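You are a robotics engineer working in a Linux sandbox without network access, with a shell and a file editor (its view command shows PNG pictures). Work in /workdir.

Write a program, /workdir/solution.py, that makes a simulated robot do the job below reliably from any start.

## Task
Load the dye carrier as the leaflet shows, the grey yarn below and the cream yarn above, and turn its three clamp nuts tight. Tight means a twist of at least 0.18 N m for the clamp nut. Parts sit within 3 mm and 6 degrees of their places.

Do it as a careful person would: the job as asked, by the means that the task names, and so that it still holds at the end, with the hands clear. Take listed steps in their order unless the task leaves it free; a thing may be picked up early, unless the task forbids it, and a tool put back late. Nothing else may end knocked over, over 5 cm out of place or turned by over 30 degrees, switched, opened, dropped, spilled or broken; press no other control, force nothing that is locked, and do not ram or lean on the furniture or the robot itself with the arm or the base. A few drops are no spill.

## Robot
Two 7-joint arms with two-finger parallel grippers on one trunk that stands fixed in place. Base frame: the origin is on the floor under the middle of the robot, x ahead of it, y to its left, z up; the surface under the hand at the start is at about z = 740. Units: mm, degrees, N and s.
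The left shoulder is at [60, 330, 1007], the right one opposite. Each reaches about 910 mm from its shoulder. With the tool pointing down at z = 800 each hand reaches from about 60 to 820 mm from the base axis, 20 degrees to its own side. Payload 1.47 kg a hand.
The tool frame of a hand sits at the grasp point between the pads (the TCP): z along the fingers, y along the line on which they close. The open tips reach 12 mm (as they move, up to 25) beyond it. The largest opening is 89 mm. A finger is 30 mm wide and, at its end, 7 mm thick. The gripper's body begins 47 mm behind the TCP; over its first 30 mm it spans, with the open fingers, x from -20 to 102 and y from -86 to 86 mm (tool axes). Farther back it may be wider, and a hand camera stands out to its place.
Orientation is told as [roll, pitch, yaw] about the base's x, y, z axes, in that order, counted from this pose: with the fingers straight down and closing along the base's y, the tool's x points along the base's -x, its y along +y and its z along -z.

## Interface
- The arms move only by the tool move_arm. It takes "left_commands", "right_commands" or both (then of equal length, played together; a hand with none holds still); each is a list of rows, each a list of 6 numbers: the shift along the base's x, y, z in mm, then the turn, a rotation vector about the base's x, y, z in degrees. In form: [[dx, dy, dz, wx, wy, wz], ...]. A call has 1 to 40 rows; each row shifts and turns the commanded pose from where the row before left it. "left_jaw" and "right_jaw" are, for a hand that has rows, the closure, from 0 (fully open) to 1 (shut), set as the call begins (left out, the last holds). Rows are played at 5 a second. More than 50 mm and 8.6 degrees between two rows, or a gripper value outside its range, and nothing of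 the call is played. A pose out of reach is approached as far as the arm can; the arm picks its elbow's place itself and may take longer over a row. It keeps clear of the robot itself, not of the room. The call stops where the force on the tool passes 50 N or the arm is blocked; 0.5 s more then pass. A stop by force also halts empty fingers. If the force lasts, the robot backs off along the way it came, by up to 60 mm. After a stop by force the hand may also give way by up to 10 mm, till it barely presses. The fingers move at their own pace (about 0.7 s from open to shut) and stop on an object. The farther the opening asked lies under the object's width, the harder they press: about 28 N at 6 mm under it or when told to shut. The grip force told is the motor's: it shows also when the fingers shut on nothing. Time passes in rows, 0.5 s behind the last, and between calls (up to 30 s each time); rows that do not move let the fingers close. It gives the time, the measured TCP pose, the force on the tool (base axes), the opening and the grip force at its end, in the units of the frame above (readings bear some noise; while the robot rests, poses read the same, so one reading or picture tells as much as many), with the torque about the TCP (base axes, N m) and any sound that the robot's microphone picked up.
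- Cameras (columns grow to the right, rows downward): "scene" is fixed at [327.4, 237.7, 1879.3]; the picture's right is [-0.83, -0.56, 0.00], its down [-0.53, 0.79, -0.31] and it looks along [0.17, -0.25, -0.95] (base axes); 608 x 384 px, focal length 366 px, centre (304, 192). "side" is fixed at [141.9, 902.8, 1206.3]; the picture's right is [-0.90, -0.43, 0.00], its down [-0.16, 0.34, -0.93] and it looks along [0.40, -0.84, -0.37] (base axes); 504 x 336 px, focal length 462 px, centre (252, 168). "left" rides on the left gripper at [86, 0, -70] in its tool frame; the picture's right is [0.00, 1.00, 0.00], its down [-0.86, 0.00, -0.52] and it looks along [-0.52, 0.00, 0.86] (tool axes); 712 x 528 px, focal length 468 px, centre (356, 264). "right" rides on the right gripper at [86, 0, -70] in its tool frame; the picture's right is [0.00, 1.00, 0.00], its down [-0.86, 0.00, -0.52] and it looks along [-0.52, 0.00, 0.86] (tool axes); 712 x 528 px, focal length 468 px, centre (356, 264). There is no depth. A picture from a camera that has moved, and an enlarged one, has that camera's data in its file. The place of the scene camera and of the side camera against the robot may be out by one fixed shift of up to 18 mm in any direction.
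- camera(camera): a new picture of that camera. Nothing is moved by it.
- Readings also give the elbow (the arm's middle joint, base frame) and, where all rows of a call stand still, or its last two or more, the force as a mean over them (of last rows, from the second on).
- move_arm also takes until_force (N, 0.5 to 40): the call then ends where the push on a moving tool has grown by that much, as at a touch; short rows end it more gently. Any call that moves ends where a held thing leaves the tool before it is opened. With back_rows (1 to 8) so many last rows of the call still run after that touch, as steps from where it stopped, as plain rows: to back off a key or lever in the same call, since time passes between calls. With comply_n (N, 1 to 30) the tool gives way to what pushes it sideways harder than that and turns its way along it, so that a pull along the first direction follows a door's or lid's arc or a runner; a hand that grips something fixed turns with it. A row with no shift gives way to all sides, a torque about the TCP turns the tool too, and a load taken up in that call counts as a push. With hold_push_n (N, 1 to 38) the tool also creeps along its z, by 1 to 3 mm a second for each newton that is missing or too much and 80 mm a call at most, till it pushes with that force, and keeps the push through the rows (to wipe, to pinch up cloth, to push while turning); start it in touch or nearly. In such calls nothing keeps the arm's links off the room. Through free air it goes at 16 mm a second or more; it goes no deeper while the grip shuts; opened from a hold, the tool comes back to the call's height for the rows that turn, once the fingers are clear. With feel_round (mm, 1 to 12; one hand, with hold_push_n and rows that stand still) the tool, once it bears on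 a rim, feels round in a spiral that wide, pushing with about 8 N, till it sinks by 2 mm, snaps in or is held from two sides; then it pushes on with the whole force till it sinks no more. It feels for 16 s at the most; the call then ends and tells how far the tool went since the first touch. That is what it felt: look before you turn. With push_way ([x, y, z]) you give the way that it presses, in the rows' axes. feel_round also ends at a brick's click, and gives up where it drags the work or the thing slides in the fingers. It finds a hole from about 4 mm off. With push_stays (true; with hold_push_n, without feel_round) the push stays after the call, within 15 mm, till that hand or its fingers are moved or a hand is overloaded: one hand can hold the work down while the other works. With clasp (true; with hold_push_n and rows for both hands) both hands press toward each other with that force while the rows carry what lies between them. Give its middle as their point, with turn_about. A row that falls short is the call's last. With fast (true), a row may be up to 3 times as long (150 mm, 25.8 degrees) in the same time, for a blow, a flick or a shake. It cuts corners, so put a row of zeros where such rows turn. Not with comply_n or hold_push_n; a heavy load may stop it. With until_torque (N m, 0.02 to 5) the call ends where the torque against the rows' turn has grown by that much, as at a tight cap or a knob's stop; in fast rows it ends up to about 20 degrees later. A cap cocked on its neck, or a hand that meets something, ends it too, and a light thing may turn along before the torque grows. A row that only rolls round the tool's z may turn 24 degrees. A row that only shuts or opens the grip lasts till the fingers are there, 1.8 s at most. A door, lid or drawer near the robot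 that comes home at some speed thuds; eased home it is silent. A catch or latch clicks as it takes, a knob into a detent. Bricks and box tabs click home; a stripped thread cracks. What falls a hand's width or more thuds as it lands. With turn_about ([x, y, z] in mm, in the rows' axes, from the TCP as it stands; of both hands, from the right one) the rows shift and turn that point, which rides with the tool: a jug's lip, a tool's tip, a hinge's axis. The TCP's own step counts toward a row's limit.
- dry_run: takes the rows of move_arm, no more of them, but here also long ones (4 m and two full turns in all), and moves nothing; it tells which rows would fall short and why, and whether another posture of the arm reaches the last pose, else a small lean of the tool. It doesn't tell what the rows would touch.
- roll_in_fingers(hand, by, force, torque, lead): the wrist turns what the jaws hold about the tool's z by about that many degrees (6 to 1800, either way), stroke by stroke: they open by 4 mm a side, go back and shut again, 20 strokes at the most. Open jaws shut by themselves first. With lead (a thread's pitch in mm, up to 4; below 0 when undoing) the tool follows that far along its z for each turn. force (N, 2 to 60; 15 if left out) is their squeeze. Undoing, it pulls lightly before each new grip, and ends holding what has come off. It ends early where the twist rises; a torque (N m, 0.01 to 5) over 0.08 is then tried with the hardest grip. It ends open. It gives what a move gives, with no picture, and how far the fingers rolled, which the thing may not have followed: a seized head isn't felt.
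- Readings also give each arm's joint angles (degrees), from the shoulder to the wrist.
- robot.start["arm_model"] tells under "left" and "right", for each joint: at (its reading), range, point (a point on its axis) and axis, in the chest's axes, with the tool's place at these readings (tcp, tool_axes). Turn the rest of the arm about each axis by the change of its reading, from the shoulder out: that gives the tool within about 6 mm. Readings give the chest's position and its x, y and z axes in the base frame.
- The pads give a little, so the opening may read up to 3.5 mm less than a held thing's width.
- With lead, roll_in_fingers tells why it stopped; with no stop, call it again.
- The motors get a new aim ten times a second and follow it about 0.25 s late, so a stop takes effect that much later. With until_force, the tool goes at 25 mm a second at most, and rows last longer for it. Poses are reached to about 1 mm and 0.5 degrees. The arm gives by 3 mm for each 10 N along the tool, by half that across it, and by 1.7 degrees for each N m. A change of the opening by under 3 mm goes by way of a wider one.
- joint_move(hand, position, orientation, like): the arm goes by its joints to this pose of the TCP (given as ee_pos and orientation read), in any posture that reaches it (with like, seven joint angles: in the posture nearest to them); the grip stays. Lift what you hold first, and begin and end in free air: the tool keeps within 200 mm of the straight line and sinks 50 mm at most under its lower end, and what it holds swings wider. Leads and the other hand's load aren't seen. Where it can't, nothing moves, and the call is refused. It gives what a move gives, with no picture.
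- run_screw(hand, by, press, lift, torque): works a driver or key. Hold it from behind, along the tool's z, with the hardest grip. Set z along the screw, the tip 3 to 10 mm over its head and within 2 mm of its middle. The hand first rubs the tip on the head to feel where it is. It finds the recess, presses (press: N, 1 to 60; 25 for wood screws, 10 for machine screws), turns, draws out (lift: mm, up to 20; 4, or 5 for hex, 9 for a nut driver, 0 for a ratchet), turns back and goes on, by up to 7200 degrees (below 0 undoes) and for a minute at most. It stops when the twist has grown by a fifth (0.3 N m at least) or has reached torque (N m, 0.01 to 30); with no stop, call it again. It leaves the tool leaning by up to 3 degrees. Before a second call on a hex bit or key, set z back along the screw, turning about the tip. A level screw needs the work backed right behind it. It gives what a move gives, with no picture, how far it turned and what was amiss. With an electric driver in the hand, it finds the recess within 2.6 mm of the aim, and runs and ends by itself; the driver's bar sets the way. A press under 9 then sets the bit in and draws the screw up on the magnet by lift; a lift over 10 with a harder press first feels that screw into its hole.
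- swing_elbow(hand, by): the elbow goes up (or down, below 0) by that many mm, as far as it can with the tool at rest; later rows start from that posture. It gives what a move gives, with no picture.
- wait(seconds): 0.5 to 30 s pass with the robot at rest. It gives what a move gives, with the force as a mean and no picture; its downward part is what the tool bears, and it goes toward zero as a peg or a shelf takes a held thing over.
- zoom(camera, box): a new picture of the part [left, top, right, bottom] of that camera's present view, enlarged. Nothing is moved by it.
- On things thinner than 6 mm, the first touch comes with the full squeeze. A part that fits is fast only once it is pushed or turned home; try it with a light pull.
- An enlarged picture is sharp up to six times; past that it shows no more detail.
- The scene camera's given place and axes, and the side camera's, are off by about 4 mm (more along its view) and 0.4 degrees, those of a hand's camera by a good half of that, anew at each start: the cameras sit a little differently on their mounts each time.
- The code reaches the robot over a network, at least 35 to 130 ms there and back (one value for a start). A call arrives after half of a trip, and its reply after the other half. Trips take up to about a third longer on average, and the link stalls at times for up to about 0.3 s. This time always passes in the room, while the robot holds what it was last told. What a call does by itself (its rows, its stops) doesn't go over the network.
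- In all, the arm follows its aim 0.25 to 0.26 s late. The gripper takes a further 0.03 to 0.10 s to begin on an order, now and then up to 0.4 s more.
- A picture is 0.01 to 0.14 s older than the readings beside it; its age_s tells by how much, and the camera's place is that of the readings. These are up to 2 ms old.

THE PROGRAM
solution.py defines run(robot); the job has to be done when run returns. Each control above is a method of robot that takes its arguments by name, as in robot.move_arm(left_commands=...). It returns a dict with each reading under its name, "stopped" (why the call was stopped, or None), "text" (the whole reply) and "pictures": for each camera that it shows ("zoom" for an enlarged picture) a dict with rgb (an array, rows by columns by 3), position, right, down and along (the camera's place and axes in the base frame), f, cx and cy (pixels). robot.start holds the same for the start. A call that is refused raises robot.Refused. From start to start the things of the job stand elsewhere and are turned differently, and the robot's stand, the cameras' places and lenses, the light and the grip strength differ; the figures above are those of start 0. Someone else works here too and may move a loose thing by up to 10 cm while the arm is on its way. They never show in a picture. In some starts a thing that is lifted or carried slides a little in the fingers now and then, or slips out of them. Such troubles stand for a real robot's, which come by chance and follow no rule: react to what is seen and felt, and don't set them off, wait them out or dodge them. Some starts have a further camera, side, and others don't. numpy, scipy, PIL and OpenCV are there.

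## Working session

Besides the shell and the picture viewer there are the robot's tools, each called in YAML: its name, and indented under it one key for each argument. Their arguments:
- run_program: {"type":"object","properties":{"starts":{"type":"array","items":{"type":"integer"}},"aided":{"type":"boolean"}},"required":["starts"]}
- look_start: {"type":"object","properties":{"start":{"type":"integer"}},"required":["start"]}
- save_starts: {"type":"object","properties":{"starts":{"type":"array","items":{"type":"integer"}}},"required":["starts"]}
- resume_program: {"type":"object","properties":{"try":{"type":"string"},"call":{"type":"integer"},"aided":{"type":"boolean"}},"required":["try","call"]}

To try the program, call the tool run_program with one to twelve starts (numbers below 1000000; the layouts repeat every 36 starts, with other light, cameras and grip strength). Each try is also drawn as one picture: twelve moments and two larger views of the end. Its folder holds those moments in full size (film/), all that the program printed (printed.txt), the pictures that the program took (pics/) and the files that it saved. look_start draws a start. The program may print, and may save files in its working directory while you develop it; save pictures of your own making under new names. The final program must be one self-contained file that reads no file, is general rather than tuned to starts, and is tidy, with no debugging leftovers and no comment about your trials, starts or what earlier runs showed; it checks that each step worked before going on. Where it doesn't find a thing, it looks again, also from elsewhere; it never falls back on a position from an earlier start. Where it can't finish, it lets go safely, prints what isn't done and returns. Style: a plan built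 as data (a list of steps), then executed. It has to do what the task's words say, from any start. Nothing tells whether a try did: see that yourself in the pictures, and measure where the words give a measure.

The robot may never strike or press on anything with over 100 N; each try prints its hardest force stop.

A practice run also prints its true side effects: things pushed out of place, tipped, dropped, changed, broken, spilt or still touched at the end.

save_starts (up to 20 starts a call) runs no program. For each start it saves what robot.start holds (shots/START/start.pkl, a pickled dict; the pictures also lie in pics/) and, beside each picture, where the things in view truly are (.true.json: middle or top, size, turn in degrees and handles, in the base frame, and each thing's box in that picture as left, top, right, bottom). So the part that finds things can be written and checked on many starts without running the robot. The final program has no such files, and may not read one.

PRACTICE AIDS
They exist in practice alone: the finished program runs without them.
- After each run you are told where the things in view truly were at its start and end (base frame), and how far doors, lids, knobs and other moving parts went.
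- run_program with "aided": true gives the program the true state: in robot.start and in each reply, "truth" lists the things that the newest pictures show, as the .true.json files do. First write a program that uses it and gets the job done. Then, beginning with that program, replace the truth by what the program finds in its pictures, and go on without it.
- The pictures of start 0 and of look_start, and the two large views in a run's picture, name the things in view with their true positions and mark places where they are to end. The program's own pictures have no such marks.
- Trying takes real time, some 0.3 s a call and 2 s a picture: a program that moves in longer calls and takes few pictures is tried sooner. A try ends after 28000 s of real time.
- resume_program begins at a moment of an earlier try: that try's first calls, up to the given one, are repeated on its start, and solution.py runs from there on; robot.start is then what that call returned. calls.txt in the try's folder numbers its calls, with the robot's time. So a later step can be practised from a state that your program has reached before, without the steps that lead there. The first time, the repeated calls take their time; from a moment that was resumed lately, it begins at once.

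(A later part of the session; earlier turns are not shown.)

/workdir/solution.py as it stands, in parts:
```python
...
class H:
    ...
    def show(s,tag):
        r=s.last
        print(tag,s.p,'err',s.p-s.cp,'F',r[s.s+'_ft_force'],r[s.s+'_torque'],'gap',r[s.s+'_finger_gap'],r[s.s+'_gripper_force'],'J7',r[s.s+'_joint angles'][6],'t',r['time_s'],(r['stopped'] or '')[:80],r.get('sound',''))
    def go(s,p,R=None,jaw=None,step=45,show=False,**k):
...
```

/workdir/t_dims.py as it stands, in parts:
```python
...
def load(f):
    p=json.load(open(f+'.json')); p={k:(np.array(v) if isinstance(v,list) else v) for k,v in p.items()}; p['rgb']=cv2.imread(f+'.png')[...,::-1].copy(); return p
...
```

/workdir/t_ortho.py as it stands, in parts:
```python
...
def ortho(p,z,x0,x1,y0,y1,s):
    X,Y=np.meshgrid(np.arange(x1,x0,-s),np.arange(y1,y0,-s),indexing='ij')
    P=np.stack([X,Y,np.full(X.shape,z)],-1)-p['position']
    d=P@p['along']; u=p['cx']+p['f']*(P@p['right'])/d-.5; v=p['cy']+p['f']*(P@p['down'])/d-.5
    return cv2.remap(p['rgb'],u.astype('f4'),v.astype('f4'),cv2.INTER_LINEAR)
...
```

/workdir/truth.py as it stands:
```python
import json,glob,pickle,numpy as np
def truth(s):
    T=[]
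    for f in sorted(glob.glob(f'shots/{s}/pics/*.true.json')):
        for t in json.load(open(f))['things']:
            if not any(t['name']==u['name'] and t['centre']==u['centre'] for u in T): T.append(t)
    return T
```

View /workdir/v/a.png

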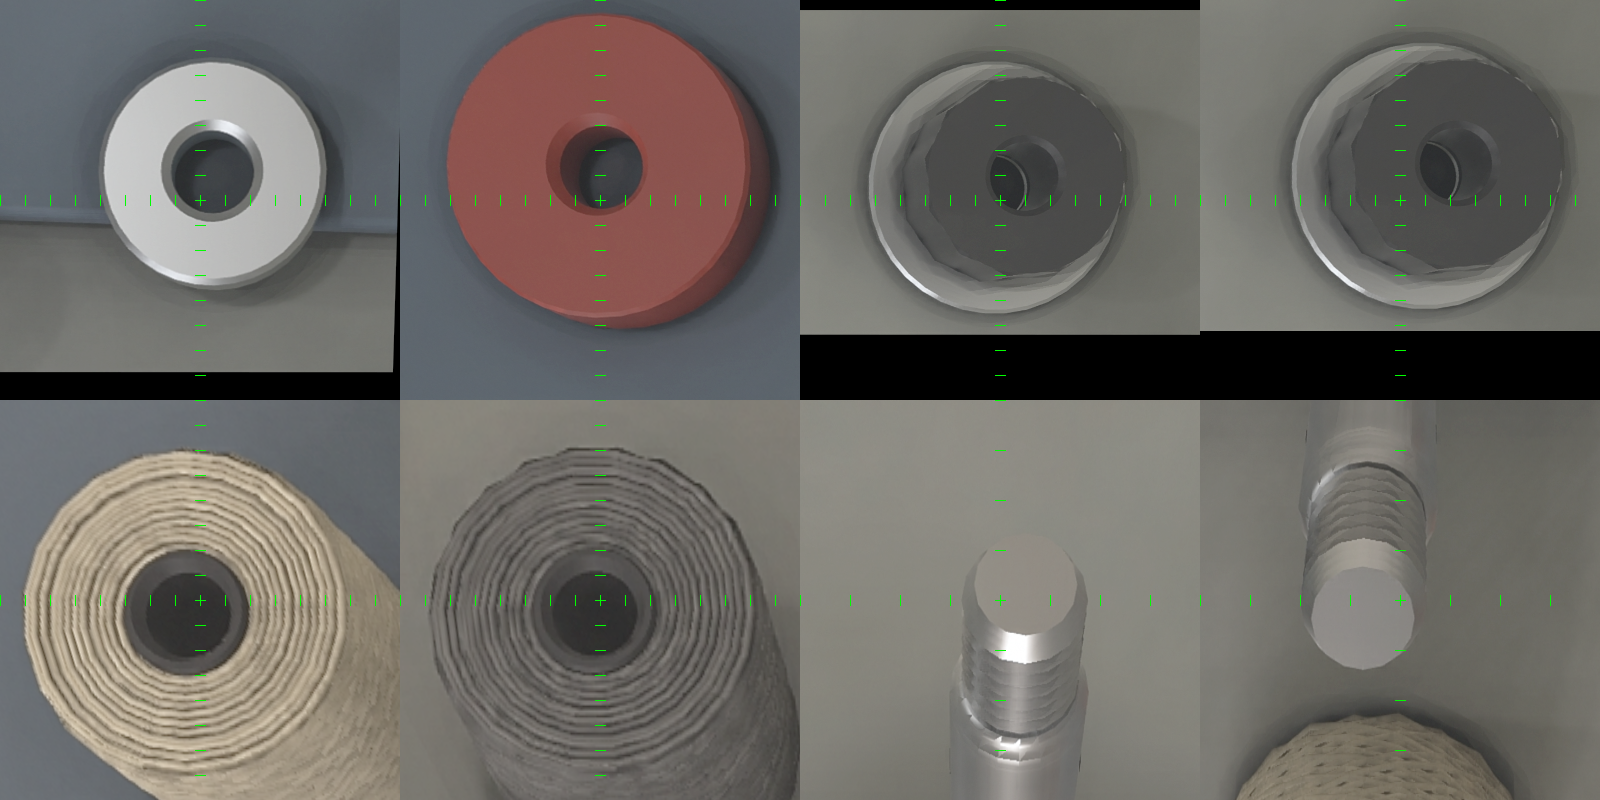

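```bash
mkdir -p /workdir/src; cd /workdir; cat > src/a_head.py <<'E'
"""Load the dye carrier: steel seats, grey yarn, red spacers, cream yarn, then three clamp nuts turned tight.

Units are mm, degrees, N and N m; places are in the robot's base frame.
"""
from dataclasses import dataclass, field, replace
from itertools import product
from typing import NamedTuple

import cv2
import numpy as np
from scipy.ndimage import gaussian_filter1d, maximum_filter
from scipy.optimize import least_squares
from scipy.spatial.transform import Rotation


# ---------------------------------------------------------------- the things and the job

@dataclass(frozen=True)
class Kind:
    """A sort of ring-shaped part."""
    name: str
    height: float
    radius: float           # of the wall that the fingers hold
    eye: float              # radius of the plainest circle round the bore
    bite: float             # how far the fingertips go below the top face
    flange: float = 0.0     # radius of a washer under the wall
    grain: float = 0.35     # size of surface detail that is not an edge


SEAT = Kind('steel seat', 13, 17.8, 7.4, 11)
GREY = Kind('grey yarn package', 42, 26.5, 10, 20, grain=0.9)
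SPACER = Kind('red spacer', 9, 23.8, 7.0, 8)
CREAM = Kind('cream yarn package', 42, 26.5, 10, 20, grain=0.9)
NUT = Kind('clamp nut', 21, 15.8, 5.8, 15, flange=20.8)
LAYERS = (SEAT, GREY, SPACER, CREAM, NUT)       # the leaflet's order, from the bottom up

TABLE = 740.0                   # height of the table top
MAT = 9.0                       # thickness of a mat
FLANGE = 3.0                    # thickness of the nut's washer
PLATE = (125.0, 42.5, 24.0)     # half length, half width and height of the carrier's base
SPINDLES = (-85.0, 0.0, 85.0)   # along the base
TIP = 138.0                     # spindle tips over the table
UP = np.array([0.0, 0.0, 1.0])


class Trouble(Exception):
    """A step did not work out; it may be tried again."""


# ---------------------------------------------------------------- geometry

def unit(v):
    return v / np.maximum(np.linalg.norm(v, axis=-1, keepdims=True), 1e-9)


def turn(vector):
    """Rotation matrix of a rotation vector in degrees."""
    return Rotation.from_rotvec(vector, degrees=True).as_matrix()


def turn_between(a, b):
    """Rotation vector that takes orientation a to orientation b."""
    return Rotation.from_matrix(b @ a.T).as_rotvec(degrees=True)


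def angle_between(a, b):
    return np.degrees(np.arccos(np.clip(a @ b, -1, 1)))


def upright_to(axis):
    """The shortest rotation that takes the vertical to an axis."""
    return turn(unit(np.cross(UP, axis)) * angle_between(UP, axis))


def heading(degrees):
    return np.array([np.cos(np.radians(degrees)), np.sin(np.radians(degrees)), 0.0])


def apart(a, b):
    """Distance as seen from above."""
    return np.hypot(a[..., 0] - b[..., 0], a[..., 1] - b[..., 1])


def grid(box, step, z):
    """Points of a level grid over (x0, x1, y0, y1); rows follow x and columns y."""
    x, y = np.meshgrid(np.arange(box[0], box[1], step), np.arange(box[2], box[3], step), indexing='ij')
    return np.stack([x, y, np.full(x.shape, float(z))], -1)


def tip_reach(gap):
    """How far the fingertips stand beyond the TCP at an opening."""
    return np.interp(gap, [0, 27, 36, 45, 53, 63, 71, 89], [24.8, 25, 24.4, 23.5, 22.4, 20.6, 18.4, 12.2])


class Drum(NamedTuple):
    """A solid cylinder, with an optional circle drawn on its top."""
    foot: np.ndarray
    axis: np.ndarray
    radius: float
    height: float
    eye: float = 0.0

    def outline(self, lens):
        """Points and tangents of its rims and of its two sides as seen from a lens."""
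        u = unit(np.cross(self.axis, lens - self.foot + 1e-6))
        v = np.cross(self.axis, u)
        top = self.foot + self.height * self.axis
        points, tangents = [], []
        for centre, radius in ((top, self.radius), (self.foot, self.radius), (top, self.eye)):
            if radius:
                a = np.linspace(0, 2 * np.pi, int(24 + radius), endpoint=False)[:, None]
                points.append(centre + radius * (np.cos(a) * u + np.sin(a) * v))
                tangents.append(np.cos(a) * v - np.sin(a) * u)
        along = np.arange(2, self.height - 1, 3.0)[:, None] * self.axis
        s = min(self.radius / max(abs((lens - self.foot) @ v), 1e-6), 1.0)
        for side in (-1, 1):
            points.append(self.foot + along + self.radius * (side * np.sqrt(1 - s * s) * u - s * v))
            tangents.append(np.broadcast_to(self.axis, along.shape))
        return np.vstack(points), np.vstack(tangents)

    def hides(self, points, lens):
        """Which points lie behind or inside it."""
        start, way = points - self.foot, lens - points
        h, dh = start @ self.axis, way @ self.axis + 1e-9
        p, dp = start - h[..., None] * self.axis, way - dh[..., None] * self.axis
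        t0, t1 = (0.2 - h) / dh, (self.height - 0.2 - h) / dh
        first, last = np.maximum(np.minimum(t0, t1), 0), np.minimum(np.maximum(t0, t1), 1)
        t = np.clip(-(p * dp).sum(-1) / ((dp * dp).sum(-1) + 1e-9), first, last)
        return (first < last) & (np.linalg.norm(p + t[..., None] * dp, axis=-1) < self.radius - 0.1)


def box_hides(low, high, points, lens):
    """Which points lie behind an axis-parallel box."""
    way = lens - points + 1e-9
    a, b = (np.array(low) - points) / way, (np.array(high) - points) / way
    return np.maximum(np.minimum(a, b).max(-1), 0) < np.minimum(np.maximum(a, b).min(-1), 1)


@dataclass(eq=False)
class Part:
    """One part: the middle of its top face and its axis."""
    kind: Kind
    top: np.ndarray
    axis: np.ndarray = field(default_factory=lambda: UP)

    @property
    def foot(self):
        return self.top - self.kind.height * self.axis

    @property
    def middle(self):
        return (self.top + self.foot) / 2

    @property
    def tilt(self):
        return angle_between(self.axis, UP)

    @property
    def pivot(self):
        return self.top

    @property
    def grain(self):
        return self.kind.grain

    def drums(self):
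        k = self.kind
        if not k.flange:
            return [Drum(self.foot, self.axis, k.radius, k.height, k.eye)]
        return [Drum(self.foot, self.axis, k.flange, FLANGE),
                Drum(self.foot + FLANGE * self.axis, self.axis, k.radius, k.height - FLANGE, k.eye)]

    def outline(self, lens):
        return [np.vstack(a) for a in zip(*(d.outline(lens) for d in self.drums()))]

    def moved(self, shift, rotation=(0, 0, 0)):
        return replace(self, top=self.top + shift, axis=turn(rotation) @ self.axis)
E
cat > src/b_view.py <<'E'


# ---------------------------------------------------------------- pictures

LENS = np.array([85.6, 0.0, -70.0])     # a hand camera's nominal place and axes in the tool frame
LENS_AXES = np.array([[0, 1, 0], [-0.8565, 0, -0.5162], [-0.5162, 0, 0.8565]])


class View:
    """A picture with its camera. `mount` is a hand camera's true shift and turn, in its own axes."""

    def __init__(self, picture, mount=None, gap=None, held=None):
        self.light = np.log(picture['rgb'].astype(np.float32) + 12)
        self.f, self.centre = picture['f'], np.array([picture['cx'], picture['cy']]) - 0.5
        self.given_lens = np.array(picture['position'], float)
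        self.given_axes = np.array([picture['right'], picture['down'], picture['along']], float)
        self.mount = np.zeros(6) if mount is None else mount
        self.gap, self.held = gap, held

    @property
    def lens(self):
        return self.given_lens + self.mount[:3] @ self.given_axes

    @property
    def axes(self):
        return turn(self.mount[3:]).T @ self.given_axes

    @property
    def tool(self):
        """Place and orientation of the tool that carries the camera."""
        orientation = self.given_axes.T @ LENS_AXES
        return self.given_lens - orientation @ LENS, orientation

    def project(self, points):
        local = (points - self.lens) @ self.axes.T
        return self.centre + self.f * local[..., :2] / np.maximum(local[..., 2:], 1)

    def at_height(self, point, z):
        """Where the line of sight through a point meets a height."""
        way = point - self.lens
        return self.lens + way * ((z - self.lens[2]) / way[..., 2])[..., None]

    def shows(self, points, margin=4):
        """Which points are in the picture, and not behind the fingers or what they hold."""
        pixel = self.project(points)
        seen = ((pixel > margin) & (pixel < np.array(self.light.shape[1::-1]) - 1 - margin)).all(-1)
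        if self.gap is not None:
            tcp, orientation = self.tool
            local, lens = (points - tcp) @ orientation, (self.lens - tcp) @ orientation
            half, tip = self.gap / 2, tip_reach(self.gap)
            for side, (inner, outer, end) in product((-1, 1), ((0, 12, 2), (0, 19, -10), (0, 34, -30))):
                flip = np.array([1, side, 1])
                seen &= ~box_hides((-17, half + inner, -60), (18, half + outer, tip + end), local * flip, lens * flip)
        for drum in self.held.drums() if self.held else ():
            seen &= ~drum._replace(radius=drum.radius + 2).hides(points, self.lens)
        return seen

    def sample(self, points):
        """Log colours at a two-dimensional array of points."""
        pixel = self.project(points).astype(np.float32)
        return cv2.remap(self.light, pixel[..., 0], pixel[..., 1], cv2.INTER_LINEAR, borderMode=cv2.BORDER_REPLICATE)


def edge_field(view, points):
    """Edges of the picture laid on a grid: doubled gradient directions, of length near 1 where an edge is plain."""
    light = cv2.GaussianBlur(view.sample(points), (0, 0), 0.8)
    gradient = cv2.Sobel(light, -1, 0, 1, scale=1 / 8) + 1j * cv2.Sobel(light, -1, 1, 0, scale=1 / 8)
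    seen = cv2.erode(view.shows(points).astype(np.uint8), np.ones((3, 3)))
    return seen * (gradient ** 2).mean(-1) / ((abs(gradient) ** 2).mean(-1) + 0.014 ** 2)


def match(edges, pattern):
    """Correlation of an edge field with a pattern of doubled normals."""
    pattern = pattern / abs(pattern).sum()
    return sum(cv2.filter2D(np.float32(take(edges)), -1, np.float32(take(pattern)), borderType=cv2.BORDER_CONSTANT)
               for take in (np.real, np.imag))


def ring_pattern(radius, step):
    n = np.arange(-int(radius / step) - 3, int(radius / step) + 4) * step
    z = n[:, None] + 1j * n[None, :]
    return np.exp(-0.5 * ((abs(z) - radius) / 0.9) ** 2 + 2j * np.angle(z))


def face_look(view, part):
    """Redness, yellowness, brightness and roughness of a part's top face, and the darkness of its bore."""
    k, frame = part.kind, upright_to(part.axis)
    a = np.linspace(0, 360, 40, endpoint=False)
    circle = heading(0) * np.cos(np.radians(a))[:, None] + heading(90) * np.sin(np.radians(a))[:, None]

    def band(r0, r1):
        return view.sample(part.top + np.linspace(r0, r1, 12)[:, None, None] * (circle @ frame.T))

    face, bore, around = band(k.eye + 2, k.radius - 2), band(0, 5), band(k.radius + 14, k.radius + 24)
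    r, g, b = np.median(face, (0, 1))
    rough = abs(np.diff(face.mean(-1), axis=0)).mean()
    level = (r + g + b) / 3
    return r - g, r - b, level - np.median(around.mean(-1)), rough, level - np.percentile(bore.mean(-1), 25)
E
cat > dev.py <<'E'
import glob,pickle,json,numpy as np
from truth import truth
import sys,types
def lib():
    m=types.ModuleType('sol'); sys.modules['sol']=m
    src=''.join(open(f).read() for f in sorted(glob.glob('/workdir/src/*.py')))
    open('/tmp/sol_dev.py','w').write(src)
    exec(compile(src,'/tmp/sol_dev.py','exec'),m.__dict__); return m
S=lib()
np.set_printoptions(precision=2,suppress=True,linewidth=170)
KIND={k.name:k for k in S.LAYERS}
def start_views(s):
    d=pickle.load(open(f'shots/{s}/start.pkl','rb'))
    return [S.View(d['pictures'][h],gap=88.8) for h in('left','right')]
def true_parts(s):
    return [(S.Part(KIND[t['name']],np.array(t['centre'])+[0,0,KIND[t['name']].height/2]),t['tilt']) for t in truth(s) if t['name'] in KIND]
E
cat > t_look.py <<'E'
from dev import *
import collections,cv2
F=collections.defaultdict(list)
for s in range(56):
  for v in start_views(s):
    G=S.grid((450,780,-500,600),6,740); ok=v.shows(G); L=v.sample(G)[ok]
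    c=L[:,0]-L[:,2]; tab=np.median(L[(c>np.percentile(c,55))&(c<np.percentile(c,85))],0)
    for p,tilt in true_parts(s):
        if not v.shows(p.top+np.array([[0,0,0],[25,0,0],[-25,0,0],[0,25,0],[0,-25,0.]])).all(): continue
        g=S.grid((p.top[0]-50,p.top[0]+50,p.top[1]-50,p.top[1]+50),1.25,p.top[2]); E=S.edge_field(v,g)
        a=S.match(E,S.ring_pattern(p.kind.radius,1.25)); b=S.match(E,S.ring_pattern(p.kind.eye,1.25))
        sc=(a+b)*(S.apart(g,p.top)<12); i=np.unravel_index(sc.argmax(),sc.shape)
        q=S.Part(p.kind,g[i]); f=np.array(S.face_look(v,q)); f[0]-=tab[0]-tab[1]; f[1]-=tab[0]-tab[2]
        F[p.kind.name].append([*f,a[i],b[i],S.angle_between(S.unit(v.lens-p.top),S.UP),tilt])
for k,f in F.items():
    f=np.array(f); f=f[f[:,7]<48]; print(k,len(f),'red yellow bright rough dark outer eye')
    print(np.percentile(f[:,:7],[0,2,10,50,90,98,100],axis=0))
E
python3 t_look.py
```

```text
grey yarn package 78 red yellow bright rough dark outer eye
[[-0.01 -0.06 -0.47  0.03  0.54  0.37  0.47]
 [-0.   -0.05 -0.42  0.03  0.6   0.43  0.74]
 [ 0.01 -0.04 -0.34  0.03  0.74  0.5   0.78]
 [ 0.01 -0.03 -0.26  0.06  0.88  0.6   0.86]
 [ 0.02 -0.02 -0.12  0.13  0.96  0.77  0.9 ]
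 [ 0.02 -0.01 -0.01  0.17  1.03  0.81  0.93]
 [ 0.02  0.    0.01  0.19  1.12  0.83  0.94]]
cream yarn package 90 red yellow bright rough dark outer eye
[[0.04 0.13 0.14 0.03 0.98 0.44 0.84]
 [0.05 0.13 0.15 0.03 1.01 0.51 0.86]
 [0.06 0.15 0.22 0.04 1.16 0.6  0.92]
 [0.07 0.16 0.31 0.07 1.35 0.7  0.96]
 [0.08 0.18 0.43 0.14 1.49 0.81 0.97]
 [0.09 0.2  0.47 0.16 1.55 0.89 0.98]
 [0.09 0.22 0.5  0.23 1.57 0.91 0.98]]
red spacer 128 red yellow bright rough dark outer eye
[[ 0.56  0.56 -0.36  0.01  0.21  0.5   0.6 ]
 [ 0.61  0.62 -0.35  0.01  0.27  0.77  0.73]
 [ 0.66  0.69 -0.32  0.01  0.36  0.88  0.88]
 [ 0.75  0.81 -0.22  0.01  0.49  0.94  0.92]
 [ 0.8   0.87 -0.09  0.02  0.69  0.96  0.95]
 [ 0.83  0.9  -0.03  0.02  0.82  0.97  0.96]
 [ 0.84  0.91  0.02  0.04  0.86  0.97  0.97]]
clamp nut 112 red yellow bright rough dark outer eye
[[-0.02 -0.11 -0.74  0.    0.31  0.51  0.54]
 [-0.01 -0.09 -0.7   0.    0.36  0.57  0.78]
 [-0.   -0.07 -0.65  0.01  0.43  0.67  0.84]
 [ 0.01 -0.05 -0.54  0.01  0.55  0.78  0.91]
 [ 0.01 -0.03 -0.4   0.01  0.69  0.82  0.96]
 [ 0.02 -0.02 -0.34  0.01  0.8   0.85  0.97]
 [ 0.02 -0.01 -0.23  0.02  0.9   0.94  0.99]]
steel seat 142 red yellow bright rough dark outer eye
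[[-0.04 -0.12 -0.1   0.    0.23  0.16  0.32]
 [-0.03 -0.09 -0.08  0.    0.51  0.22  0.62]
 [-0.01 -0.06  0.01  0.01  0.66  0.63  0.8 ]
 [ 0.01 -0.02  0.21  0.01  0.9   0.91  0.88]
 [ 0.01  0.    0.51  0.02  1.29  0.95  0.96]
 [ 0.02  0.01  0.74  0.03  1.37  0.97  0.98]
 [ 0.04  0.02  0.85  0.04  1.44  0.98  0.99]]
```

```bash
cd /workdir; cat > src/e_hand.py <<'E'


# ---------------------------------------------------------------- one arm

OPENING = 88.8      # of the open gripper
STRETCH = 641.0     # farthest that the wrist is taken from the shoulder
TWIST = 150.0       # most that the last joint is turned either way


class Pose(NamedTuple):
    """The TCP and the tool's axes as columns."""
    tcp: np.ndarray
    axes: np.ndarray

    @property
    def up(self):
        return -self.axes[:, 2]

    @property
    def facing(self):
        """Heading of the side that carries the camera."""
        x = upright_to(self.up).T @ self.axes[:, 0]
        return np.degrees(np.arctan2(x[1], x[0]))

    def shifted(self, shift):
        return Pose(self.tcp + shift, self.axes)

    def turned(self, rotation, about):
        r = turn(rotation)
        return Pose(about + r @ (self.tcp - about), r @ self.axes)

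    def carry(self, part):
        """A part given in the tool frame, in the base frame."""
        return replace(part, top=self.tcp + self.axes @ part.top, axis=self.axes @ part.axis)

    def inside(self, part):
        """A part given in the base frame, in the tool frame."""
        return replace(part, top=(part.top - self.tcp) @ self.axes, axis=part.axis @ self.axes)


def posed(tcp, facing, up=UP):
    x = upright_to(up) @ heading(facing)
    return Pose(np.array(tcp, float), np.column_stack([x, np.cross(x, up), -up]))


def leaning(facing, lean):
    """The tool's up direction when its camera side is raised by `lean`."""
    return np.cos(np.radians(lean)) * UP - np.sin(np.radians(lean)) * heading(facing)


def looking(target, facing, lean, distance):
    """The pose whose camera has a target in the middle of its picture."""
    axes = posed(target, facing, leaning(facing, lean)).axes
    return Pose(target - axes @ (LENS + distance * LENS_AXES[2]), axes)


def wrapped(degrees):
    return (degrees + 180) % 360 - 180


class Hand:
    """One arm with its gripper and camera."""

    def __init__(self, robot, side):
        self.robot, self.side = robot, side
        self.sign = 1 if side == 'left' else -1
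        self.shoulder = np.array([60.0, 330.0 * self.sign, 1007.0])
        self.rest = posed((300, 520, 1080), -20) if side == 'left' else posed((320, -350, 1080), 20)
        self.mount = np.zeros(6)
        self.held = None        # what it holds, in the tool frame
        self.reply = robot.start
        self.aim = self.pose    # the commanded pose

    def read(self, name):
        return np.array(self.reply[f'{self.side}_{name}'], float)

    @property
    def pose(self):
        orientation = Rotation.from_euler('xyz', self.read('orientation'), degrees=True).as_matrix()
        return Pose(self.read('ee_pos'), orientation * [-1, 1, -1])

    @property
    def gap(self):
        return float(self.read('finger_gap'))

    def azimuth(self, point):
        return np.degrees(np.arctan2(point[1] - self.shoulder[1], point[0] - self.shoulder[0]))

    def wrist(self, pose):
        joint = pose.tcp + 247 * pose.up
        out = joint - self.shoulder
        return joint - 76 * unit(out - (out @ pose.up) * pose.up)

    def stretch(self, pose):
        return np.linalg.norm(self.wrist(pose) - self.shoulder)

    def twist(self, pose):
        """About how far a pose turns the last joint."""
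        return wrapped(pose.facing - self.azimuth(pose.tcp + 247 * pose.up))

    def reaches(self, pose):
        return 230 < self.stretch(pose) < STRETCH and abs(self.twist(pose)) < TWIST

    def line(self, a, b, step=45.0):
        """Poses, a row apart, from a to b; the hand turns the way that keeps its last joint off its ends."""
        twist = self.twist(a)
        if a is self.aim:
            joint = self.sign * self.read('joint angles')[6]
            twist = joint + wrapped(twist - joint)
        swing = wrapped(b.facing - a.facing)
        expected = self.twist(b) - twist + self.azimuth(b.tcp) - self.azimuth(a.tcp)
        swing += 360 * round((expected - swing) / 360)
        count = max(np.linalg.norm(b.tcp - a.tcp) / step, (abs(swing) + angle_between(a.up, b.up)) / 7.5, 1)
        return [posed(a.tcp + t * (b.tcp - a.tcp), a.facing + t * swing, unit(a.up + t * (b.up - a.up)))
                for t in np.linspace(0, 1, int(np.ceil(count)) + 1)[1:]]

    def play(self, poses, gap=None, **options):
        """Move through the poses, one a row. Returns why the move was stopped, or None."""
        if gap is not None:
            options[f'{self.side}_jaw'] = float(np.clip(1 - gap / OPENING, 0, 1))
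        for first in range(0, len(poses), 40):
            chunk = poses[first:first + 40]
            options[f'{self.side}_commands'] = [np.r_[b.tcp - a.tcp, turn_between(a.axes, b.axes)].tolist()
                                                for a, b in zip([self.aim] + chunk, chunk)]
            self.reply = self.robot.move_arm(**options)
            if self.reply['stopped']:
                self.aim = self.pose
                return self.reply['stopped']
            self.aim = chunk[-1]
        return None

    def slide(self, shift, step=10.0, **options):
        """Shift the hand in a straight line."""
        count = max(int(np.ceil(np.linalg.norm(shift) / step)), 1)
        return self.play([self.aim.shifted(shift * (i + 1) / count) for i in range(count)] + [self.aim.shifted(shift)],
                         **options)

    def grip(self, gap):
        self.play([self.aim], gap=gap)

    def settle(self, target, within=0.5):
        """Correct what is left between the measured pose and a target close by."""
        for _ in range(4):
            shift, rotation = target.tcp - self.pose.tcp, turn_between(self.pose.axes, target.axes)
            if np.linalg.norm(shift) < within and np.linalg.norm(rotation) < 0.5:
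                return
            if np.linalg.norm(shift) > 12 or np.linalg.norm(rotation) > 6:
                raise Trouble(f'the {self.side} hand did not get to its place')
            corrected = Pose(self.aim.tcp + 0.9 * shift, turn(0.9 * rotation) @ self.aim.axes)
            self.play([corrected, corrected])

    def look(self):
        picture = self.robot.camera(camera=self.side)['pictures'][self.side]
        return View(picture, self.mount, self.gap, self.pose.carry(self.held) if self.held else None)
E
cat > build.sh <<'E'
#!/bin/sh
# build.sh [extra.py]: solution.py from the sources, optionally with a trial's own run()
cd /workdir; cat src/*.py $1 > solution.py; python3 -m py_compile solution.py
E
chmod +x build.sh
cat > x_survey.py <<'E'

SURVEY = (((430, 400), 0, 20, 420), ((760, 400), 0, 25, 400), ((760, 90), -30, 25, 400),
          ((450, 70), -100, 15, 400), ((620, 300), -130, 0, 440), ((600, 250), 95, 0, 400))
def run(robot):
    hands=[Hand(robot,s) for s in ('left','right')]
    def go(h,p):
        st=h.play(h.line(h.aim,p)+[p,p])
        print(h.side[0],p.tcp.round(),round(h.stretch(p)),'tw',round(h.twist(p)),'J7',h.read('joint angles')[6],'el',h.read('elbow').round(),'err',np.linalg.norm(h.pose.tcp-p.tcp).round(1),st)
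    go(hands[1],hands[1].rest)
    for h in hands:
        for (x,y),facing,lean,d in SURVEY:
            go(h,looking(np.array([x,y*h.sign,TABLE]),facing*h.sign,lean,d)); h.look()
        go(h,h.rest)
    print('.'*1500)
E
./build.sh x_survey.py; python3 - <<'E'
from dev import *
import types
exec(open('x_survey.py').read().split('def run')[0])
d=pickle.load(open('shots/0/start.pkl','rb'))
h=S.Hand(types.SimpleNamespace(start=d),'right')
for (x,y),f,l,dd in SURVEY:
    p=S.looking(np.array([x,-y,740.]),-f,l,dd); print(p.tcp,h.stretch(p),h.twist(p),p.tcp+p.axes@S.LENS)
E
```

```text
[ 454.2  -400.   1057.13] 355.5205534046971 12.735525439719197 [ 510.69 -400.   1152.19]
[ 754.35 -400.   1038.15] 570.5495092410605 6.766606182492239 [ 802.35 -400.   1137.76]
[ 755.11  -92.83 1038.15] 605.9236535059581 12.990958268927017 [ 796.67  -68.83 1137.76]
[ 441.98  -24.49 1034.6 ] 464.41688846053233 68.32337759863611 [ 430.76   39.09 1124.37]
[ 529.03 -191.58 1046.86] 502.8705685654569 113.55791642332377 [ 474.   -126.01 1116.86]
[ 589.46 -370.42 1012.6 ] 520.4195613701719 -90.6344335948552 [ 582.   -455.69 1082.6 ]
```

run_program:
  starts: [0,2,15,16,24,33]

```text
start 0: the program ran to its end; ended at 61 s after 27 calls; force stops 0; side effects: none; picture: runs/010_start0/film.png
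truly, at the start (base frame, mm): dye carrier middle [513.0, -37.0, 809.0], turned -12.0 degrees; grey yarn package middle [646.0, 509.0, 766.0], turned -62.0 degrees; grey yarn package middle [537.0, 148.0, 761.0], turned 41.0 degrees; grey yarn package middle [418.0, 190.0, 761.0], turned -118.0 degrees; cream yarn package middle [702.0, 410.0, 767.0], turned 176.0 degrees; cream yarn package middle [503.0, 286.0, 770.0], turned 18.0 degrees; cream yarn package middle [593.0, 254.0, 767.0], turned 175.0 degrees; steel seat middle [380.0, -300.0, 751.0], turned -142.0 degrees; red spacer middle [690.0, -79.0, 744.0], turned -9.0 degrees; steel seat middle [552.0, -482.0, 746.0], turned -146.0 degrees; red spacer middle [584.0, -257.0, 753.0], turned -138.0 degrees; steel seat middle [399.0, -363.0, 755.0], turned -19.0 degrees; red spacer middle [456.0, -219.0, 753.0], turned -91.0 degrees; clamp nut middle [802.0, -320.0, 750.0], turned -123.0 degrees; clamp nut middle [707.0, 103.0, 750.0], turned 20.0 degrees; clamp nut middle [393.0, -465.0, 750.0], turned -175.0 degrees
truly, at the end (base frame, mm): dye carrier middle [513.0, -37.0, 809.0], turned -12.0 degrees; grey yarn package middle [646.0, 509.0, 766.0], turned -62.0 degrees; grey yarn package middle [537.0, 148.0, 761.0], turned 41.0 degrees; grey yarn package middle [418.0, 190.0, 761.0], turned -118.0 degrees; cream yarn package middle [702.0, 410.0, 767.0], turned 176.0 degrees; cream yarn package middle [503.0, 286.0, 770.0], turned 18.0 degrees; cream yarn package middle [593.0, 254.0, 767.0], turned 175.0 degrees; steel seat middle [380.0, -300.0, 751.0], turned -142.0 degrees; red spacer middle [690.0, -79.0, 744.0], turned -9.0 degrees; steel seat middle [552.0, -482.0, 746.0], turned -146.0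 degrees; red spacer middle [584.0, -257.0, 753.0], turned -138.0 degrees; steel seat middle [399.0, -363.0, 755.0], turned -19.0 degrees; red spacer middle [456.0, -219.0, 753.0], turned -91.0 degrees; clamp nut middle [802.0, -320.0, 750.0], turned -123.0 degrees; clamp nut middle [707.0, 103.0, 750.0], turned 20.0 degrees; clamp nut middle [393.0, -465.0, 750.0], turned -175.0 degrees
4.  400. 1038.] 571 tw -7 J7 -8.3 el [ 237.  349. 1245.] err 3.8 None
l [ 755.   93. 1038.] 606 tw -13 J7 -11.5 el [ 274.  279. 1208.] err 5.0 None
l [ 442.   24. 1035.] 464 tw -68 J7 -73.3 el [  90.  303. 1302.] err 2.5 None
l [ 529.  192. 1047.] 503 tw -114 J7 -113.0 el [ 120.  317. 1296.] err 1.0 None
l [ 589.  370. 1013.] 520 tw 91 J7 90.5 el [ 168.  335. 1283.] err 1.1 None
l [ 300.  520. 1080.] 394 tw -58 J7 -43.7 el [ -80.  333. 1271.] err 1.4 None
r [ 454. -400. 1057.] 356 tw 13 J7 -14.2 el [ -46. -307. 1286.] err 1.0 None
r [ 754. -400. 1038.] 571 tw 7 J7 -8.0 el [ 236. -352. 1247.] err 1.9 None
r [ 755.  -93. 1038.] 606 tw 13 J7 -11.0 el [ 272. -281. 1212.] err 3.6 None
r [ 442.  -24. 1035.] 464 tw 68 J7 -73.9 el [  88. -307. 1302.] err 1.3 None
r [ 529. -192. 1047.] 503 tw 114 J7 -113.1 el [ 118. -315. 1298.] err 3.4 None
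r [ 589. -370. 1013.] 520 tw -91 J7 90.2 el [ 168. -340. 1289.] err 1.1 None
r [ 320. -350. 1080.] 370 tw 24 J7 -20.3 el [-102. -344. 1260.] err 1.8 None
............................................................................................................................................................................................................................................................................................................................................................................................................................................................................................................................................................................................................................................................................................................................................................................................................................................................................................................................................................................................................................................................................................................................................................................................................................................................................................................................................................................................................................................................................................................................................................

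start 2: the program ran to its end; ended at 60 s after 27 calls; force stops 0; side effects: none; picture: runs/010_start2/film.png
truly, at the start (base frame, mm): dye carrier middle [575.0, 147.0, 809.0], turned -78.0 degrees; grey yarn package middle [720.0, 209.0, 761.0], turned 65.0 degrees; grey yarn package middle [460.0, 234.0, 761.0], turned -95.0 degrees; grey yarn package middle [649.0, 563.0, 761.0], turned -88.0 degrees; cream yarn package middle [665.0, 463.0, 770.0], turned -139.0 degrees; cream yarn package middle [504.0, 461.0, 770.0], turned -99.0 degrees; cream yarn package middle [579.0, 348.0, 770.0], turned -64.0 degrees; steel seat middle [743.0, -176.0, 753.0], turned -120.0 degrees; red spacer middle [769.0, -74.0, 744.0], turned -172.0 degrees; steel seat middle [452.0, -75.0, 746.0], turned 131.0 degrees; red spacer middle [455.0, 58.0, 744.0], turned 140.0 degrees; steel seat middle [894.0, -196.0, 746.0], turned 67.0 degrees; red spacer middle [638.0, -71.0, 744.0], turned -47.0 degrees; clamp nut middle [686.0, -267.0, 759.0], turned -142.0 degrees; clamp nut middle [643.0, -417.0, 750.0], turned 99.0 degrees; clamp nut middle [733.0, 45.0, 750.0], turned -174.0 degrees
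truly, at the end (base frame, mm): dye carrier middle [575.0, 147.0, 809.0], turned -78.0 degrees; grey yarn package middle [720.0, 209.0, 761.0], turned 65.0 degrees; grey yarn package middle [460.0, 234.0, 761.0], turned -95.0 degrees; grey yarn package middle [649.0, 563.0, 761.0], turned -88.0 degrees; cream yarn package middle [665.0, 463.0, 770.0], turned -139.0 degrees; cream yarn package middle [504.0, 461.0, 770.0], turned -99.0 degrees; cream yarn package middle [579.0, 348.0, 770.0], turned -64.0 degrees; steel seat middle [743.0, -176.0, 753.0], turned -120.0 degrees; red spacer middle [769.0, -74.0, 744.0], turned -172.0 degrees; steel seat middle [452.0, -75.0, 746.0], turned 131.0 degrees; red spacer middle [455.0, 58.0, 744.0], turned 140.0 degrees; steel seat middle [894.0, -196.0, 746.0], turned 67.0 degrees; red spacer middle [638.0, -71.0, 744.0], turned -47.0 degrees; clamp nut middle [686.0, -267.0, 759.0], turned -142.0 degrees; clamp nut middle [643.0, -417.0, 750.0], turned 99.0 degrees; clamp nut middle [733.0, 45.0, 750.0], turned -174.0 degrees
.  400. 1038.] 571 tw -7 J7 -14.0 el [ 235.  326. 1245.] err 2.3 None
l [ 755.   93. 1038.] 606 tw -13 J7 -17.2 el [ 259.  256. 1212.] err 3.2 None
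l [ 442.   24. 1035.] 464 tw -68 J7 -72.7 el [  91.  313. 1303.] err 2.8 None
l [ 529.  192. 1047.] 503 tw -114 J7 -113.6 el [ 119.  312. 1299.] err 2.1 None
l [ 589.  370. 1013.] 520 tw 91 J7 88.4 el [ 164.  326. 1286.] err 2.7 None
l [ 300.  520. 1080.] 394 tw -58 J7 -31.7 el [-103.  405. 1246.] err 1.8 None
r [ 454. -400. 1057.] 356 tw 13 J7 -14.4 el [ -42. -309. 1287.] err 0.3 None
r [ 754. -400. 1038.] 571 tw 7 J7 -7.3 el [ 233. -352. 1247.] err 0.4 None
r [ 755.  -93. 1038.] 606 tw 13 J7 -10.6 el [ 271. -284. 1214.] err 1.3 None
r [ 442.  -24. 1035.] 464 tw 68 J7 -74.3 el [  87. -305. 1303.] err 0.8 None
r [ 529. -192. 1047.] 503 tw 114 J7 -112.8 el [ 123. -315. 1296.] err 1.9 None
r [ 589. -370. 1013.] 520 tw -91 J7 90.5 el [ 161. -342. 1285.] err 1.2 None
r [ 320. -350. 1080.] 370 tw 24 J7 -20.6 el [ -98. -342. 1259.] err 0.8 None
............................................................................................................................................................................................................................................................................................................................................................................................................................................................................................................................................................................................................................................................................................................................................................................................................................................................................................................................................................................................................................................................................................................................................................................................................................................................................................................................................................................................................................................................................................................................................................

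start 15: the program ran to its end; ended at 62 s after 27 calls; force stops 0; side effects: none; picture: runs/010_start15/film.png
truly, at the start (base frame, mm): dye carrier middle [553.0, 57.0, 809.0], turned -85.0 degrees; grey yarn package middle [674.0, 338.0, 770.0], turned 73.0 degrees; grey yarn package middle [691.0, 167.0, 761.0], turned 113.0 degrees; grey yarn package middle [443.0, 213.0, 761.0], turned -91.0 degrees; cream yarn package middle [752.0, 336.0, 761.0], turned -92.0 degrees; cream yarn package middle [373.0, 358.0, 765.0], turned 156.0 degrees; cream yarn package middle [401.0, 573.0, 761.0], turned -78.0 degrees; steel seat middle [670.0, 37.0, 746.0], turned 132.0 degrees; red spacer middle [383.0, -349.0, 750.0], turned 147.0 degrees; steel seat middle [385.0, -162.0, 753.0], turned -55.0 degrees; red spacer middle [510.0, -189.0, 753.0], turned -75.0 degrees; steel seat middle [434.0, 38.0, 746.0], turned -91.0 degrees; red spacer middle [525.0, -379.0, 750.0], turned 94.0 degrees; clamp nut middle [763.0, 54.0, 750.0], turned -66.0 degrees; clamp nut middle [833.0, -154.0, 750.0], turned -35.0 degrees; clamp nut middle [657.0, -375.0, 756.0], turned 95.0 degrees
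truly, at the end (base frame, mm): dye carrier middle [553.0, 57.0, 809.0], turned -85.0 degrees; grey yarn package middle [674.0, 338.0, 770.0], turned 73.0 degrees; grey yarn package middle [691.0, 167.0, 761.0], turned 113.0 degrees; grey yarn package middle [443.0, 213.0, 761.0], turned -91.0 degrees; cream yarn package middle [752.0, 336.0, 761.0], turned -92.0 degrees; cream yarn package middle [373.0, 358.0, 765.0], turned 156.0 degrees; cream yarn package middle [401.0, 573.0, 761.0], turned -78.0 degrees; steel seat middle [670.0, 37.0, 746.0], turned 132.0 degrees; red spacer middle [383.0, -349.0, 750.0], turned 147.0 degrees; steel seat middle [385.0, -162.0, 753.0], turned -55.0 degrees; red spacer middle [510.0, -189.0, 753.0], turned -75.0 degrees; steel seat middle [434.0, 38.0, 746.0], turned -91.0 degrees; red spacer middle [525.0, -379.0, 750.0], turned 94.0 degrees; clamp nut middle [763.0, 54.0, 750.0], turned -66.0 degrees; clamp nut middle [833.0, -154.0, 750.0], turned -35.0 degrees; clamp nut middle [657.0, -375.0, 756.0], turned 95.0 degrees
7.  277. 1213.] err 2.0 None
l [ 442.   24. 1035.] 464 tw -68 J7 -73.9 el [  89.  308. 1301.] err 1.0 None
l [ 529.  192. 1047.] 503 tw -114 J7 -113.0 el [ 120.  313. 1295.] err 1.5 None
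l [ 589.  370. 1013.] 520 tw 91 J7 89.8 el [ 164.  339. 1284.] err 1.6 None
l [ 300.  520. 1080.] 394 tw -58 J7 -41.4 el [ -87.  348. 1269.] err 0.9 None
r [ 454. -400. 1057.] 356 tw 13 J7 2.2 el [ -52. -396. 1275.] err 1.1 None
r [ 754. -400. 1038.] 571 tw 7 J7 -19.4 el [ 240. -300. 1241.] err 2.1 None
r [ 755.  -93. 1038.] 606 tw 13 J7 -22.5 el [ 257. -235. 1211.] err 1.5 None
r [ 442.  -24. 1035.] 464 tw 68 J7 -72.7 el [  92. -310. 1302.] err 1.5 None
r [ 529. -192. 1047.] 503 tw 114 J7 -113.9 el [ 119. -310. 1298.] err 2.5 None
r [ 589. -370. 1013.] 520 tw -91 J7 84.8 el [ 166. -306. 1283.] err 1.0 None
r [ 320. -350. 1080.] 370 tw 24 J7 1.4 el [ -75. -473. 1231.] err 4.0 stopped in row 18 (right hand): the arm was blocked (forearm on something outside); the commanded pose is now the measured one
............................................................................................................................................................................................................................................................................................................................................................................................................................................................................................................................................................................................................................................................................................................................................................................................................................................................................................................................................................................................................................................................................................................................................................................................................................................................................................................................................................................................................................................................................................................................................................

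start 16: the program ran to its end; ended at 61 s after 27 calls; force stops 0; side effects: none; picture: runs/010_start16/film.png
truly, at the start (base frame, mm): dye carrier middle [561.0, 158.0, 809.0], turned 11.0 degrees; grey yarn package middle [461.0, 650.0, 761.0], turned -35.0 degrees; grey yarn package middle [629.0, 639.0, 761.0], turned -107.0 degrees; grey yarn package middle [421.0, 305.0, 761.0], turned 138.0 degrees; cream yarn package middle [592.0, 282.0, 761.0], turned -13.0 degrees; cream yarn package middle [673.0, 307.0, 761.0], turned -172.0 degrees; cream yarn package middle [550.0, 513.0, 770.0], turned -31.0 degrees; steel seat middle [715.0, -113.0, 746.0], turned 9.0 degrees; red spacer middle [547.0, -152.0, 753.0], turned 23.0 degrees; steel seat middle [552.0, 41.0, 746.0], turned -54.0 degrees; red spacer middle [405.0, 13.0, 744.0], turned 48.0 degrees; steel seat middle [548.0, -406.0, 746.0], turned 59.0 degrees; red spacer middle [649.0, -360.0, 744.0], turned -5.0 degrees; clamp nut middle [652.0, 28.0, 750.0], turned 152.0 degrees; clamp nut middle [736.0, 53.0, 750.0], turned -85.0 degrees; clamp nut middle [654.0, -296.0, 759.0], turned 93.0 degrees
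truly, at the end (base frame, mm): dye carrier middle [561.0, 158.0, 809.0], turned 11.0 degrees; grey yarn package middle [461.0, 650.0, 761.0], turned -35.0 degrees; grey yarn package middle [629.0, 639.0, 761.0], turned -107.0 degrees; grey yarn package middle [421.0, 305.0, 761.0], turned 138.0 degrees; cream yarn package middle [592.0, 282.0, 761.0], turned -13.0 degrees; cream yarn package middle [673.0, 307.0, 761.0], turned -172.0 degrees; cream yarn package middle [550.0, 513.0, 770.0], turned -31.0 degrees; steel seat middle [715.0, -113.0, 746.0], turned 9.0 degrees; red spacer middle [547.0, -152.0, 753.0], turned 23.0 degrees; steel seat middle [552.0, 41.0, 746.0], turned -54.0 degrees; red spacer middle [405.0, 13.0, 744.0], turned 48.0 degrees; steel seat middle [548.0, -406.0, 746.0], turned 59.0 degrees; red spacer middle [649.0, -360.0, 744.0], turned -5.0 degrees; clamp nut middle [652.0, 28.0, 750.0], turned 152.0 degrees; clamp nut middle [736.0, 53.0, 750.0], turned -85.0 degrees; clamp nut middle [654.0, -296.0, 759.0], turned 93.0 degrees
 503 tw -114 J7 -113.2 el [ 117.  315. 1297.] err 2.8 None
l [ 589.  370. 1013.] 520 tw 91 J7 90.0 el [ 166.  334. 1283.] err 1.4 None
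l [ 300.  520. 1080.] 394 tw -58 J7 -40.3 el [ -90.  351. 1264.] err 1.6 None
r [ 454. -400. 1057.] 356 tw 13 J7 -91.4 el [  24. -430. 1283.] err 182.5 stopped in row 5 (right hand): the arm was blocked (forearm on something outside); the commanded pose is now the measured one
r [ 754. -400. 1038.] 571 tw 7 J7 -23.0 el [ 247. -286. 1235.] err 1.2 None
r [ 755.  -93. 1038.] 606 tw 13 J7 -25.9 el [ 250. -220. 1207.] err 3.3 None
r [ 442.  -24. 1035.] 464 tw 68 J7 -71.9 el [  96. -314. 1302.] err 1.0 None
r [ 529. -192. 1047.] 503 tw 114 J7 -113.7 el [ 119. -308. 1300.] err 2.5 None
r [ 589. -370. 1013.] 520 tw -91 J7 80.7 el [ 170. -284. 1277.] err 1.4 None
r [ 320. -350. 1080.] 370 tw 24 J7 45.9 el [  27. -416. 1289.] err 131.8 stopped in row 10 (right hand): the arm was blocked (forearm on something outside); the commanded pose is now the measured one
............................................................................................................................................................................................................................................................................................................................................................................................................................................................................................................................................................................................................................................................................................................................................................................................................................................................................................................................................................................................................................................................................................................................................................................................................................................................................................................................................................................................................................................................................................................................................................

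start 24: the program ran to its end; ended at 58 s after 27 calls; force stops 0; side effects: none; picture: runs/010_start24/film.png
truly, at the start (base frame, mm): dye carrier middle [629.0, 91.0, 809.0], turned -17.0 degrees; grey yarn package middle [840.0, 367.0, 761.0], turned 172.0 degrees; grey yarn package middle [719.0, 414.0, 770.0], turned -127.0 degrees; grey yarn package middle [582.0, 441.0, 770.0], turned 165.0 degrees; cream yarn package middle [590.0, 239.0, 768.0], turned 76.0 degrees; cream yarn package middle [828.0, 199.0, 761.0], turned -20.0 degrees; cream yarn package middle [490.0, 321.0, 770.0], turned 21.0 degrees; steel seat middle [827.0, -25.0, 746.0], turned 23.0 degrees; red spacer middle [606.0, -45.0, 744.0], turned 163.0 degrees; steel seat middle [538.0, -396.0, 755.0], turned 123.0 degrees; red spacer middle [737.0, -51.0, 744.0], turned -115.0 degrees; steel seat middle [749.0, -188.0, 755.0], turned 47.0 degrees; red spacer middle [565.0, -187.0, 753.0], turned 54.0 degrees; clamp nut middle [529.0, -62.0, 750.0], turned -179.0 degrees; clamp nut middle [600.0, -261.0, 759.0], turned -52.0 degrees; clamp nut middle [552.0, -474.0, 750.0], turned -46.0 degrees
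truly, at the end (base frame, mm): dye carrier middle [629.0, 91.0, 809.0], turned -17.0 degrees; grey yarn package middle [840.0, 367.0, 761.0], turned 172.0 degrees; grey yarn package middle [719.0, 414.0, 770.0], turned -127.0 degrees; grey yarn package middle [582.0, 441.0, 770.0], turned 165.0 degrees; cream yarn package middle [590.0, 239.0, 768.0], turned 76.0 degrees; cream yarn package middle [828.0, 199.0, 761.0], turned -20.0 degrees; cream yarn package middle [490.0, 321.0, 770.0], turned 21.0 degrees; steel seat middle [827.0, -25.0, 746.0], turned 23.0 degrees; red spacer middle [606.0, -45.0, 744.0], turned 163.0 degrees; steel seat middle [538.0, -396.0, 755.0], turned 123.0 degrees; red spacer middle [737.0, -51.0, 744.0], turned -115.0 degrees; steel seat middle [749.0, -188.0, 755.0], turned 47.0 degrees; red spacer middle [565.0, -187.0, 753.0], turned 54.0 degrees; clamp nut middle [529.0, -62.0, 750.0], turned -179.0 degrees; clamp nut middle [600.0, -261.0, 759.0], turned -52.0 degrees; clamp nut middle [552.0, -474.0, 750.0], turned -46.0 degrees
4.  400. 1038.] 571 tw -7 J7 -11.0 el [ 237.  336. 1247.] err 4.1 None
l [ 755.   93. 1038.] 606 tw -13 J7 -14.6 el [ 263.  269. 1215.] err 0.8 None
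l [ 442.   24. 1035.] 464 tw -68 J7 -73.1 el [  94.  307. 1301.] err 2.8 None
l [ 529.  192. 1047.] 503 tw -114 J7 -113.0 el [ 125.  316. 1298.] err 2.6 None
l [ 589.  370. 1013.] 520 tw 91 J7 89.4 el [ 167.  331. 1284.] err 1.7 None
l [ 300.  520. 1080.] 394 tw -58 J7 -37.4 el [ -96.  373. 1259.] err 3.4 None
r [ 454. -400. 1057.] 356 tw 13 J7 -6.2 el [ -48. -351. 1285.] err 1.8 None
r [ 754. -400. 1038.] 571 tw 7 J7 -13.0 el [ 236. -330. 1246.] err 1.8 None
r [ 755.  -93. 1038.] 606 tw 13 J7 -16.2 el [ 260. -262. 1213.] err 2.1 None
r [ 442.  -24. 1035.] 464 tw 68 J7 -73.1 el [  90. -311. 1301.] err 1.3 None
r [ 529. -192. 1047.] 503 tw 114 J7 -113.6 el [ 121. -313. 1298.] err 3.2 None
r [ 589. -370. 1013.] 520 tw -91 J7 88.4 el [ 163. -330. 1287.] err 2.5 None
r [ 320. -350. 1080.] 370 tw 24 J7 -8.5 el [ -93. -420. 1247.] err 1.1 None
............................................................................................................................................................................................................................................................................................................................................................................................................................................................................................................................................................................................................................................................................................................................................................................................................................................................................................................................................................................................................................................................................................................................................................................................................................................................................................................................................................................................................................................................................................................................................................

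start 33: the program ran to its end; ended at 59 s after 27 calls; force stops 0; side effects: none; picture: runs/010_start33/film.png
truly, at the start (base frame, mm): dye carrier middle [680.0, 45.0, 809.0], turned 173.0 degrees; grey yarn package middle [795.0, 228.0, 768.0], turned -113.0 degrees; grey yarn package middle [712.0, 234.0, 770.0], turned -175.0 degrees; grey yarn package middle [490.0, 380.0, 767.0], turned 0.0 degrees; cream yarn package middle [766.0, -82.0, 761.0], turned -102.0 degrees; cream yarn package middle [620.0, 303.0, 770.0], turned -169.0 degrees; cream yarn package middle [578.0, -71.0, 761.0], turned -118.0 degrees; steel seat middle [489.0, -58.0, 746.0], turned 168.0 degrees; red spacer middle [512.0, -158.0, 744.0], turned 72.0 degrees; steel seat middle [688.0, -451.0, 755.0], turned -112.0 degrees; red spacer middle [726.0, -271.0, 753.0], turned 90.0 degrees; steel seat middle [532.0, -365.0, 755.0], turned -71.0 degrees; red spacer middle [589.0, -208.0, 744.0], turned -107.0 degrees; clamp nut middle [724.0, -540.0, 750.0], turned 63.0 degrees; clamp nut middle [799.0, -156.0, 750.0], turned 7.0 degrees; clamp nut middle [669.0, -139.0, 750.0], turned 36.0 degrees
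truly, at the end (base frame, mm): dye carrier middle [680.0, 45.0, 809.0], turned 173.0 degrees; grey yarn package middle [795.0, 228.0, 768.0], turned -113.0 degrees; grey yarn package middle [712.0, 234.0, 770.0], turned -175.0 degrees; grey yarn package middle [490.0, 380.0, 767.0], turned 0.0 degrees; cream yarn package middle [766.0, -82.0, 761.0], turned -102.0 degrees; cream yarn package middle [620.0, 303.0, 770.0], turned -169.0 degrees; cream yarn package middle [578.0, -71.0, 761.0], turned -118.0 degrees; steel seat middle [489.0, -58.0, 746.0], turned 168.0 degrees; red spacer middle [512.0, -158.0, 744.0], turned 72.0 degrees; steel seat middle [688.0, -451.0, 755.0], turned -112.0 degrees; red spacer middle [726.0, -271.0, 753.0], turned 90.0 degrees; steel seat middle [532.0, -365.0, 755.0], turned -71.0 degrees; red spacer middle [589.0, -208.0, 744.0], turned -107.0 degrees; clamp nut middle [724.0, -540.0, 750.0], turned 63.0 degrees; clamp nut middle [799.0, -156.0, 750.0], turned 7.0 degrees; clamp nut middle [669.0, -139.0, 750.0], turned 36.0 degrees
754.  400. 1038.] 571 tw -7 J7 -10.5 el [ 238.  344. 1245.] err 2.2 None
l [ 755.   93. 1038.] 606 tw -13 J7 -13.5 el [ 269.  274. 1212.] err 2.0 None
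l [ 442.   24. 1035.] 464 tw -68 J7 -73.9 el [  90.  305. 1303.] err 2.3 None
l [ 529.  192. 1047.] 503 tw -114 J7 -112.9 el [ 123.  314. 1298.] err 2.4 None
l [ 589.  370. 1013.] 520 tw 91 J7 90.0 el [ 165.  333. 1284.] err 1.7 None
l [ 300.  520. 1080.] 394 tw -58 J7 -39.4 el [ -87.  359. 1266.] err 2.9 None
r [ 454. -400. 1057.] 356 tw 13 J7 0.9 el [ -51. -388. 1275.] err 1.7 None
r [ 754. -400. 1038.] 571 tw 7 J7 -17.8 el [ 243. -308. 1239.] err 1.6 None
r [ 755.  -93. 1038.] 606 tw 13 J7 -20.7 el [ 257. -245. 1216.] err 2.1 None
r [ 442.  -24. 1035.] 464 tw 68 J7 -72.5 el [  93. -314. 1303.] err 1.3 None
r [ 529. -192. 1047.] 503 tw 114 J7 -113.7 el [ 119. -310. 1298.] err 1.6 None
r [ 589. -370. 1013.] 520 tw -91 J7 85.6 el [ 165. -312. 1286.] err 2.2 None
r [ 320. -350. 1080.] 370 tw 24 J7 0.5 el [ -74. -471. 1233.] err 0.6 None
............................................................................................................................................................................................................................................................................................................................................................................................................................................................................................................................................................................................................................................................................................................................................................................................................................................................................................................................................................................................................................................................................................................................................................................................................................................................................................................................................................................................................................................................................................................................................................
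```

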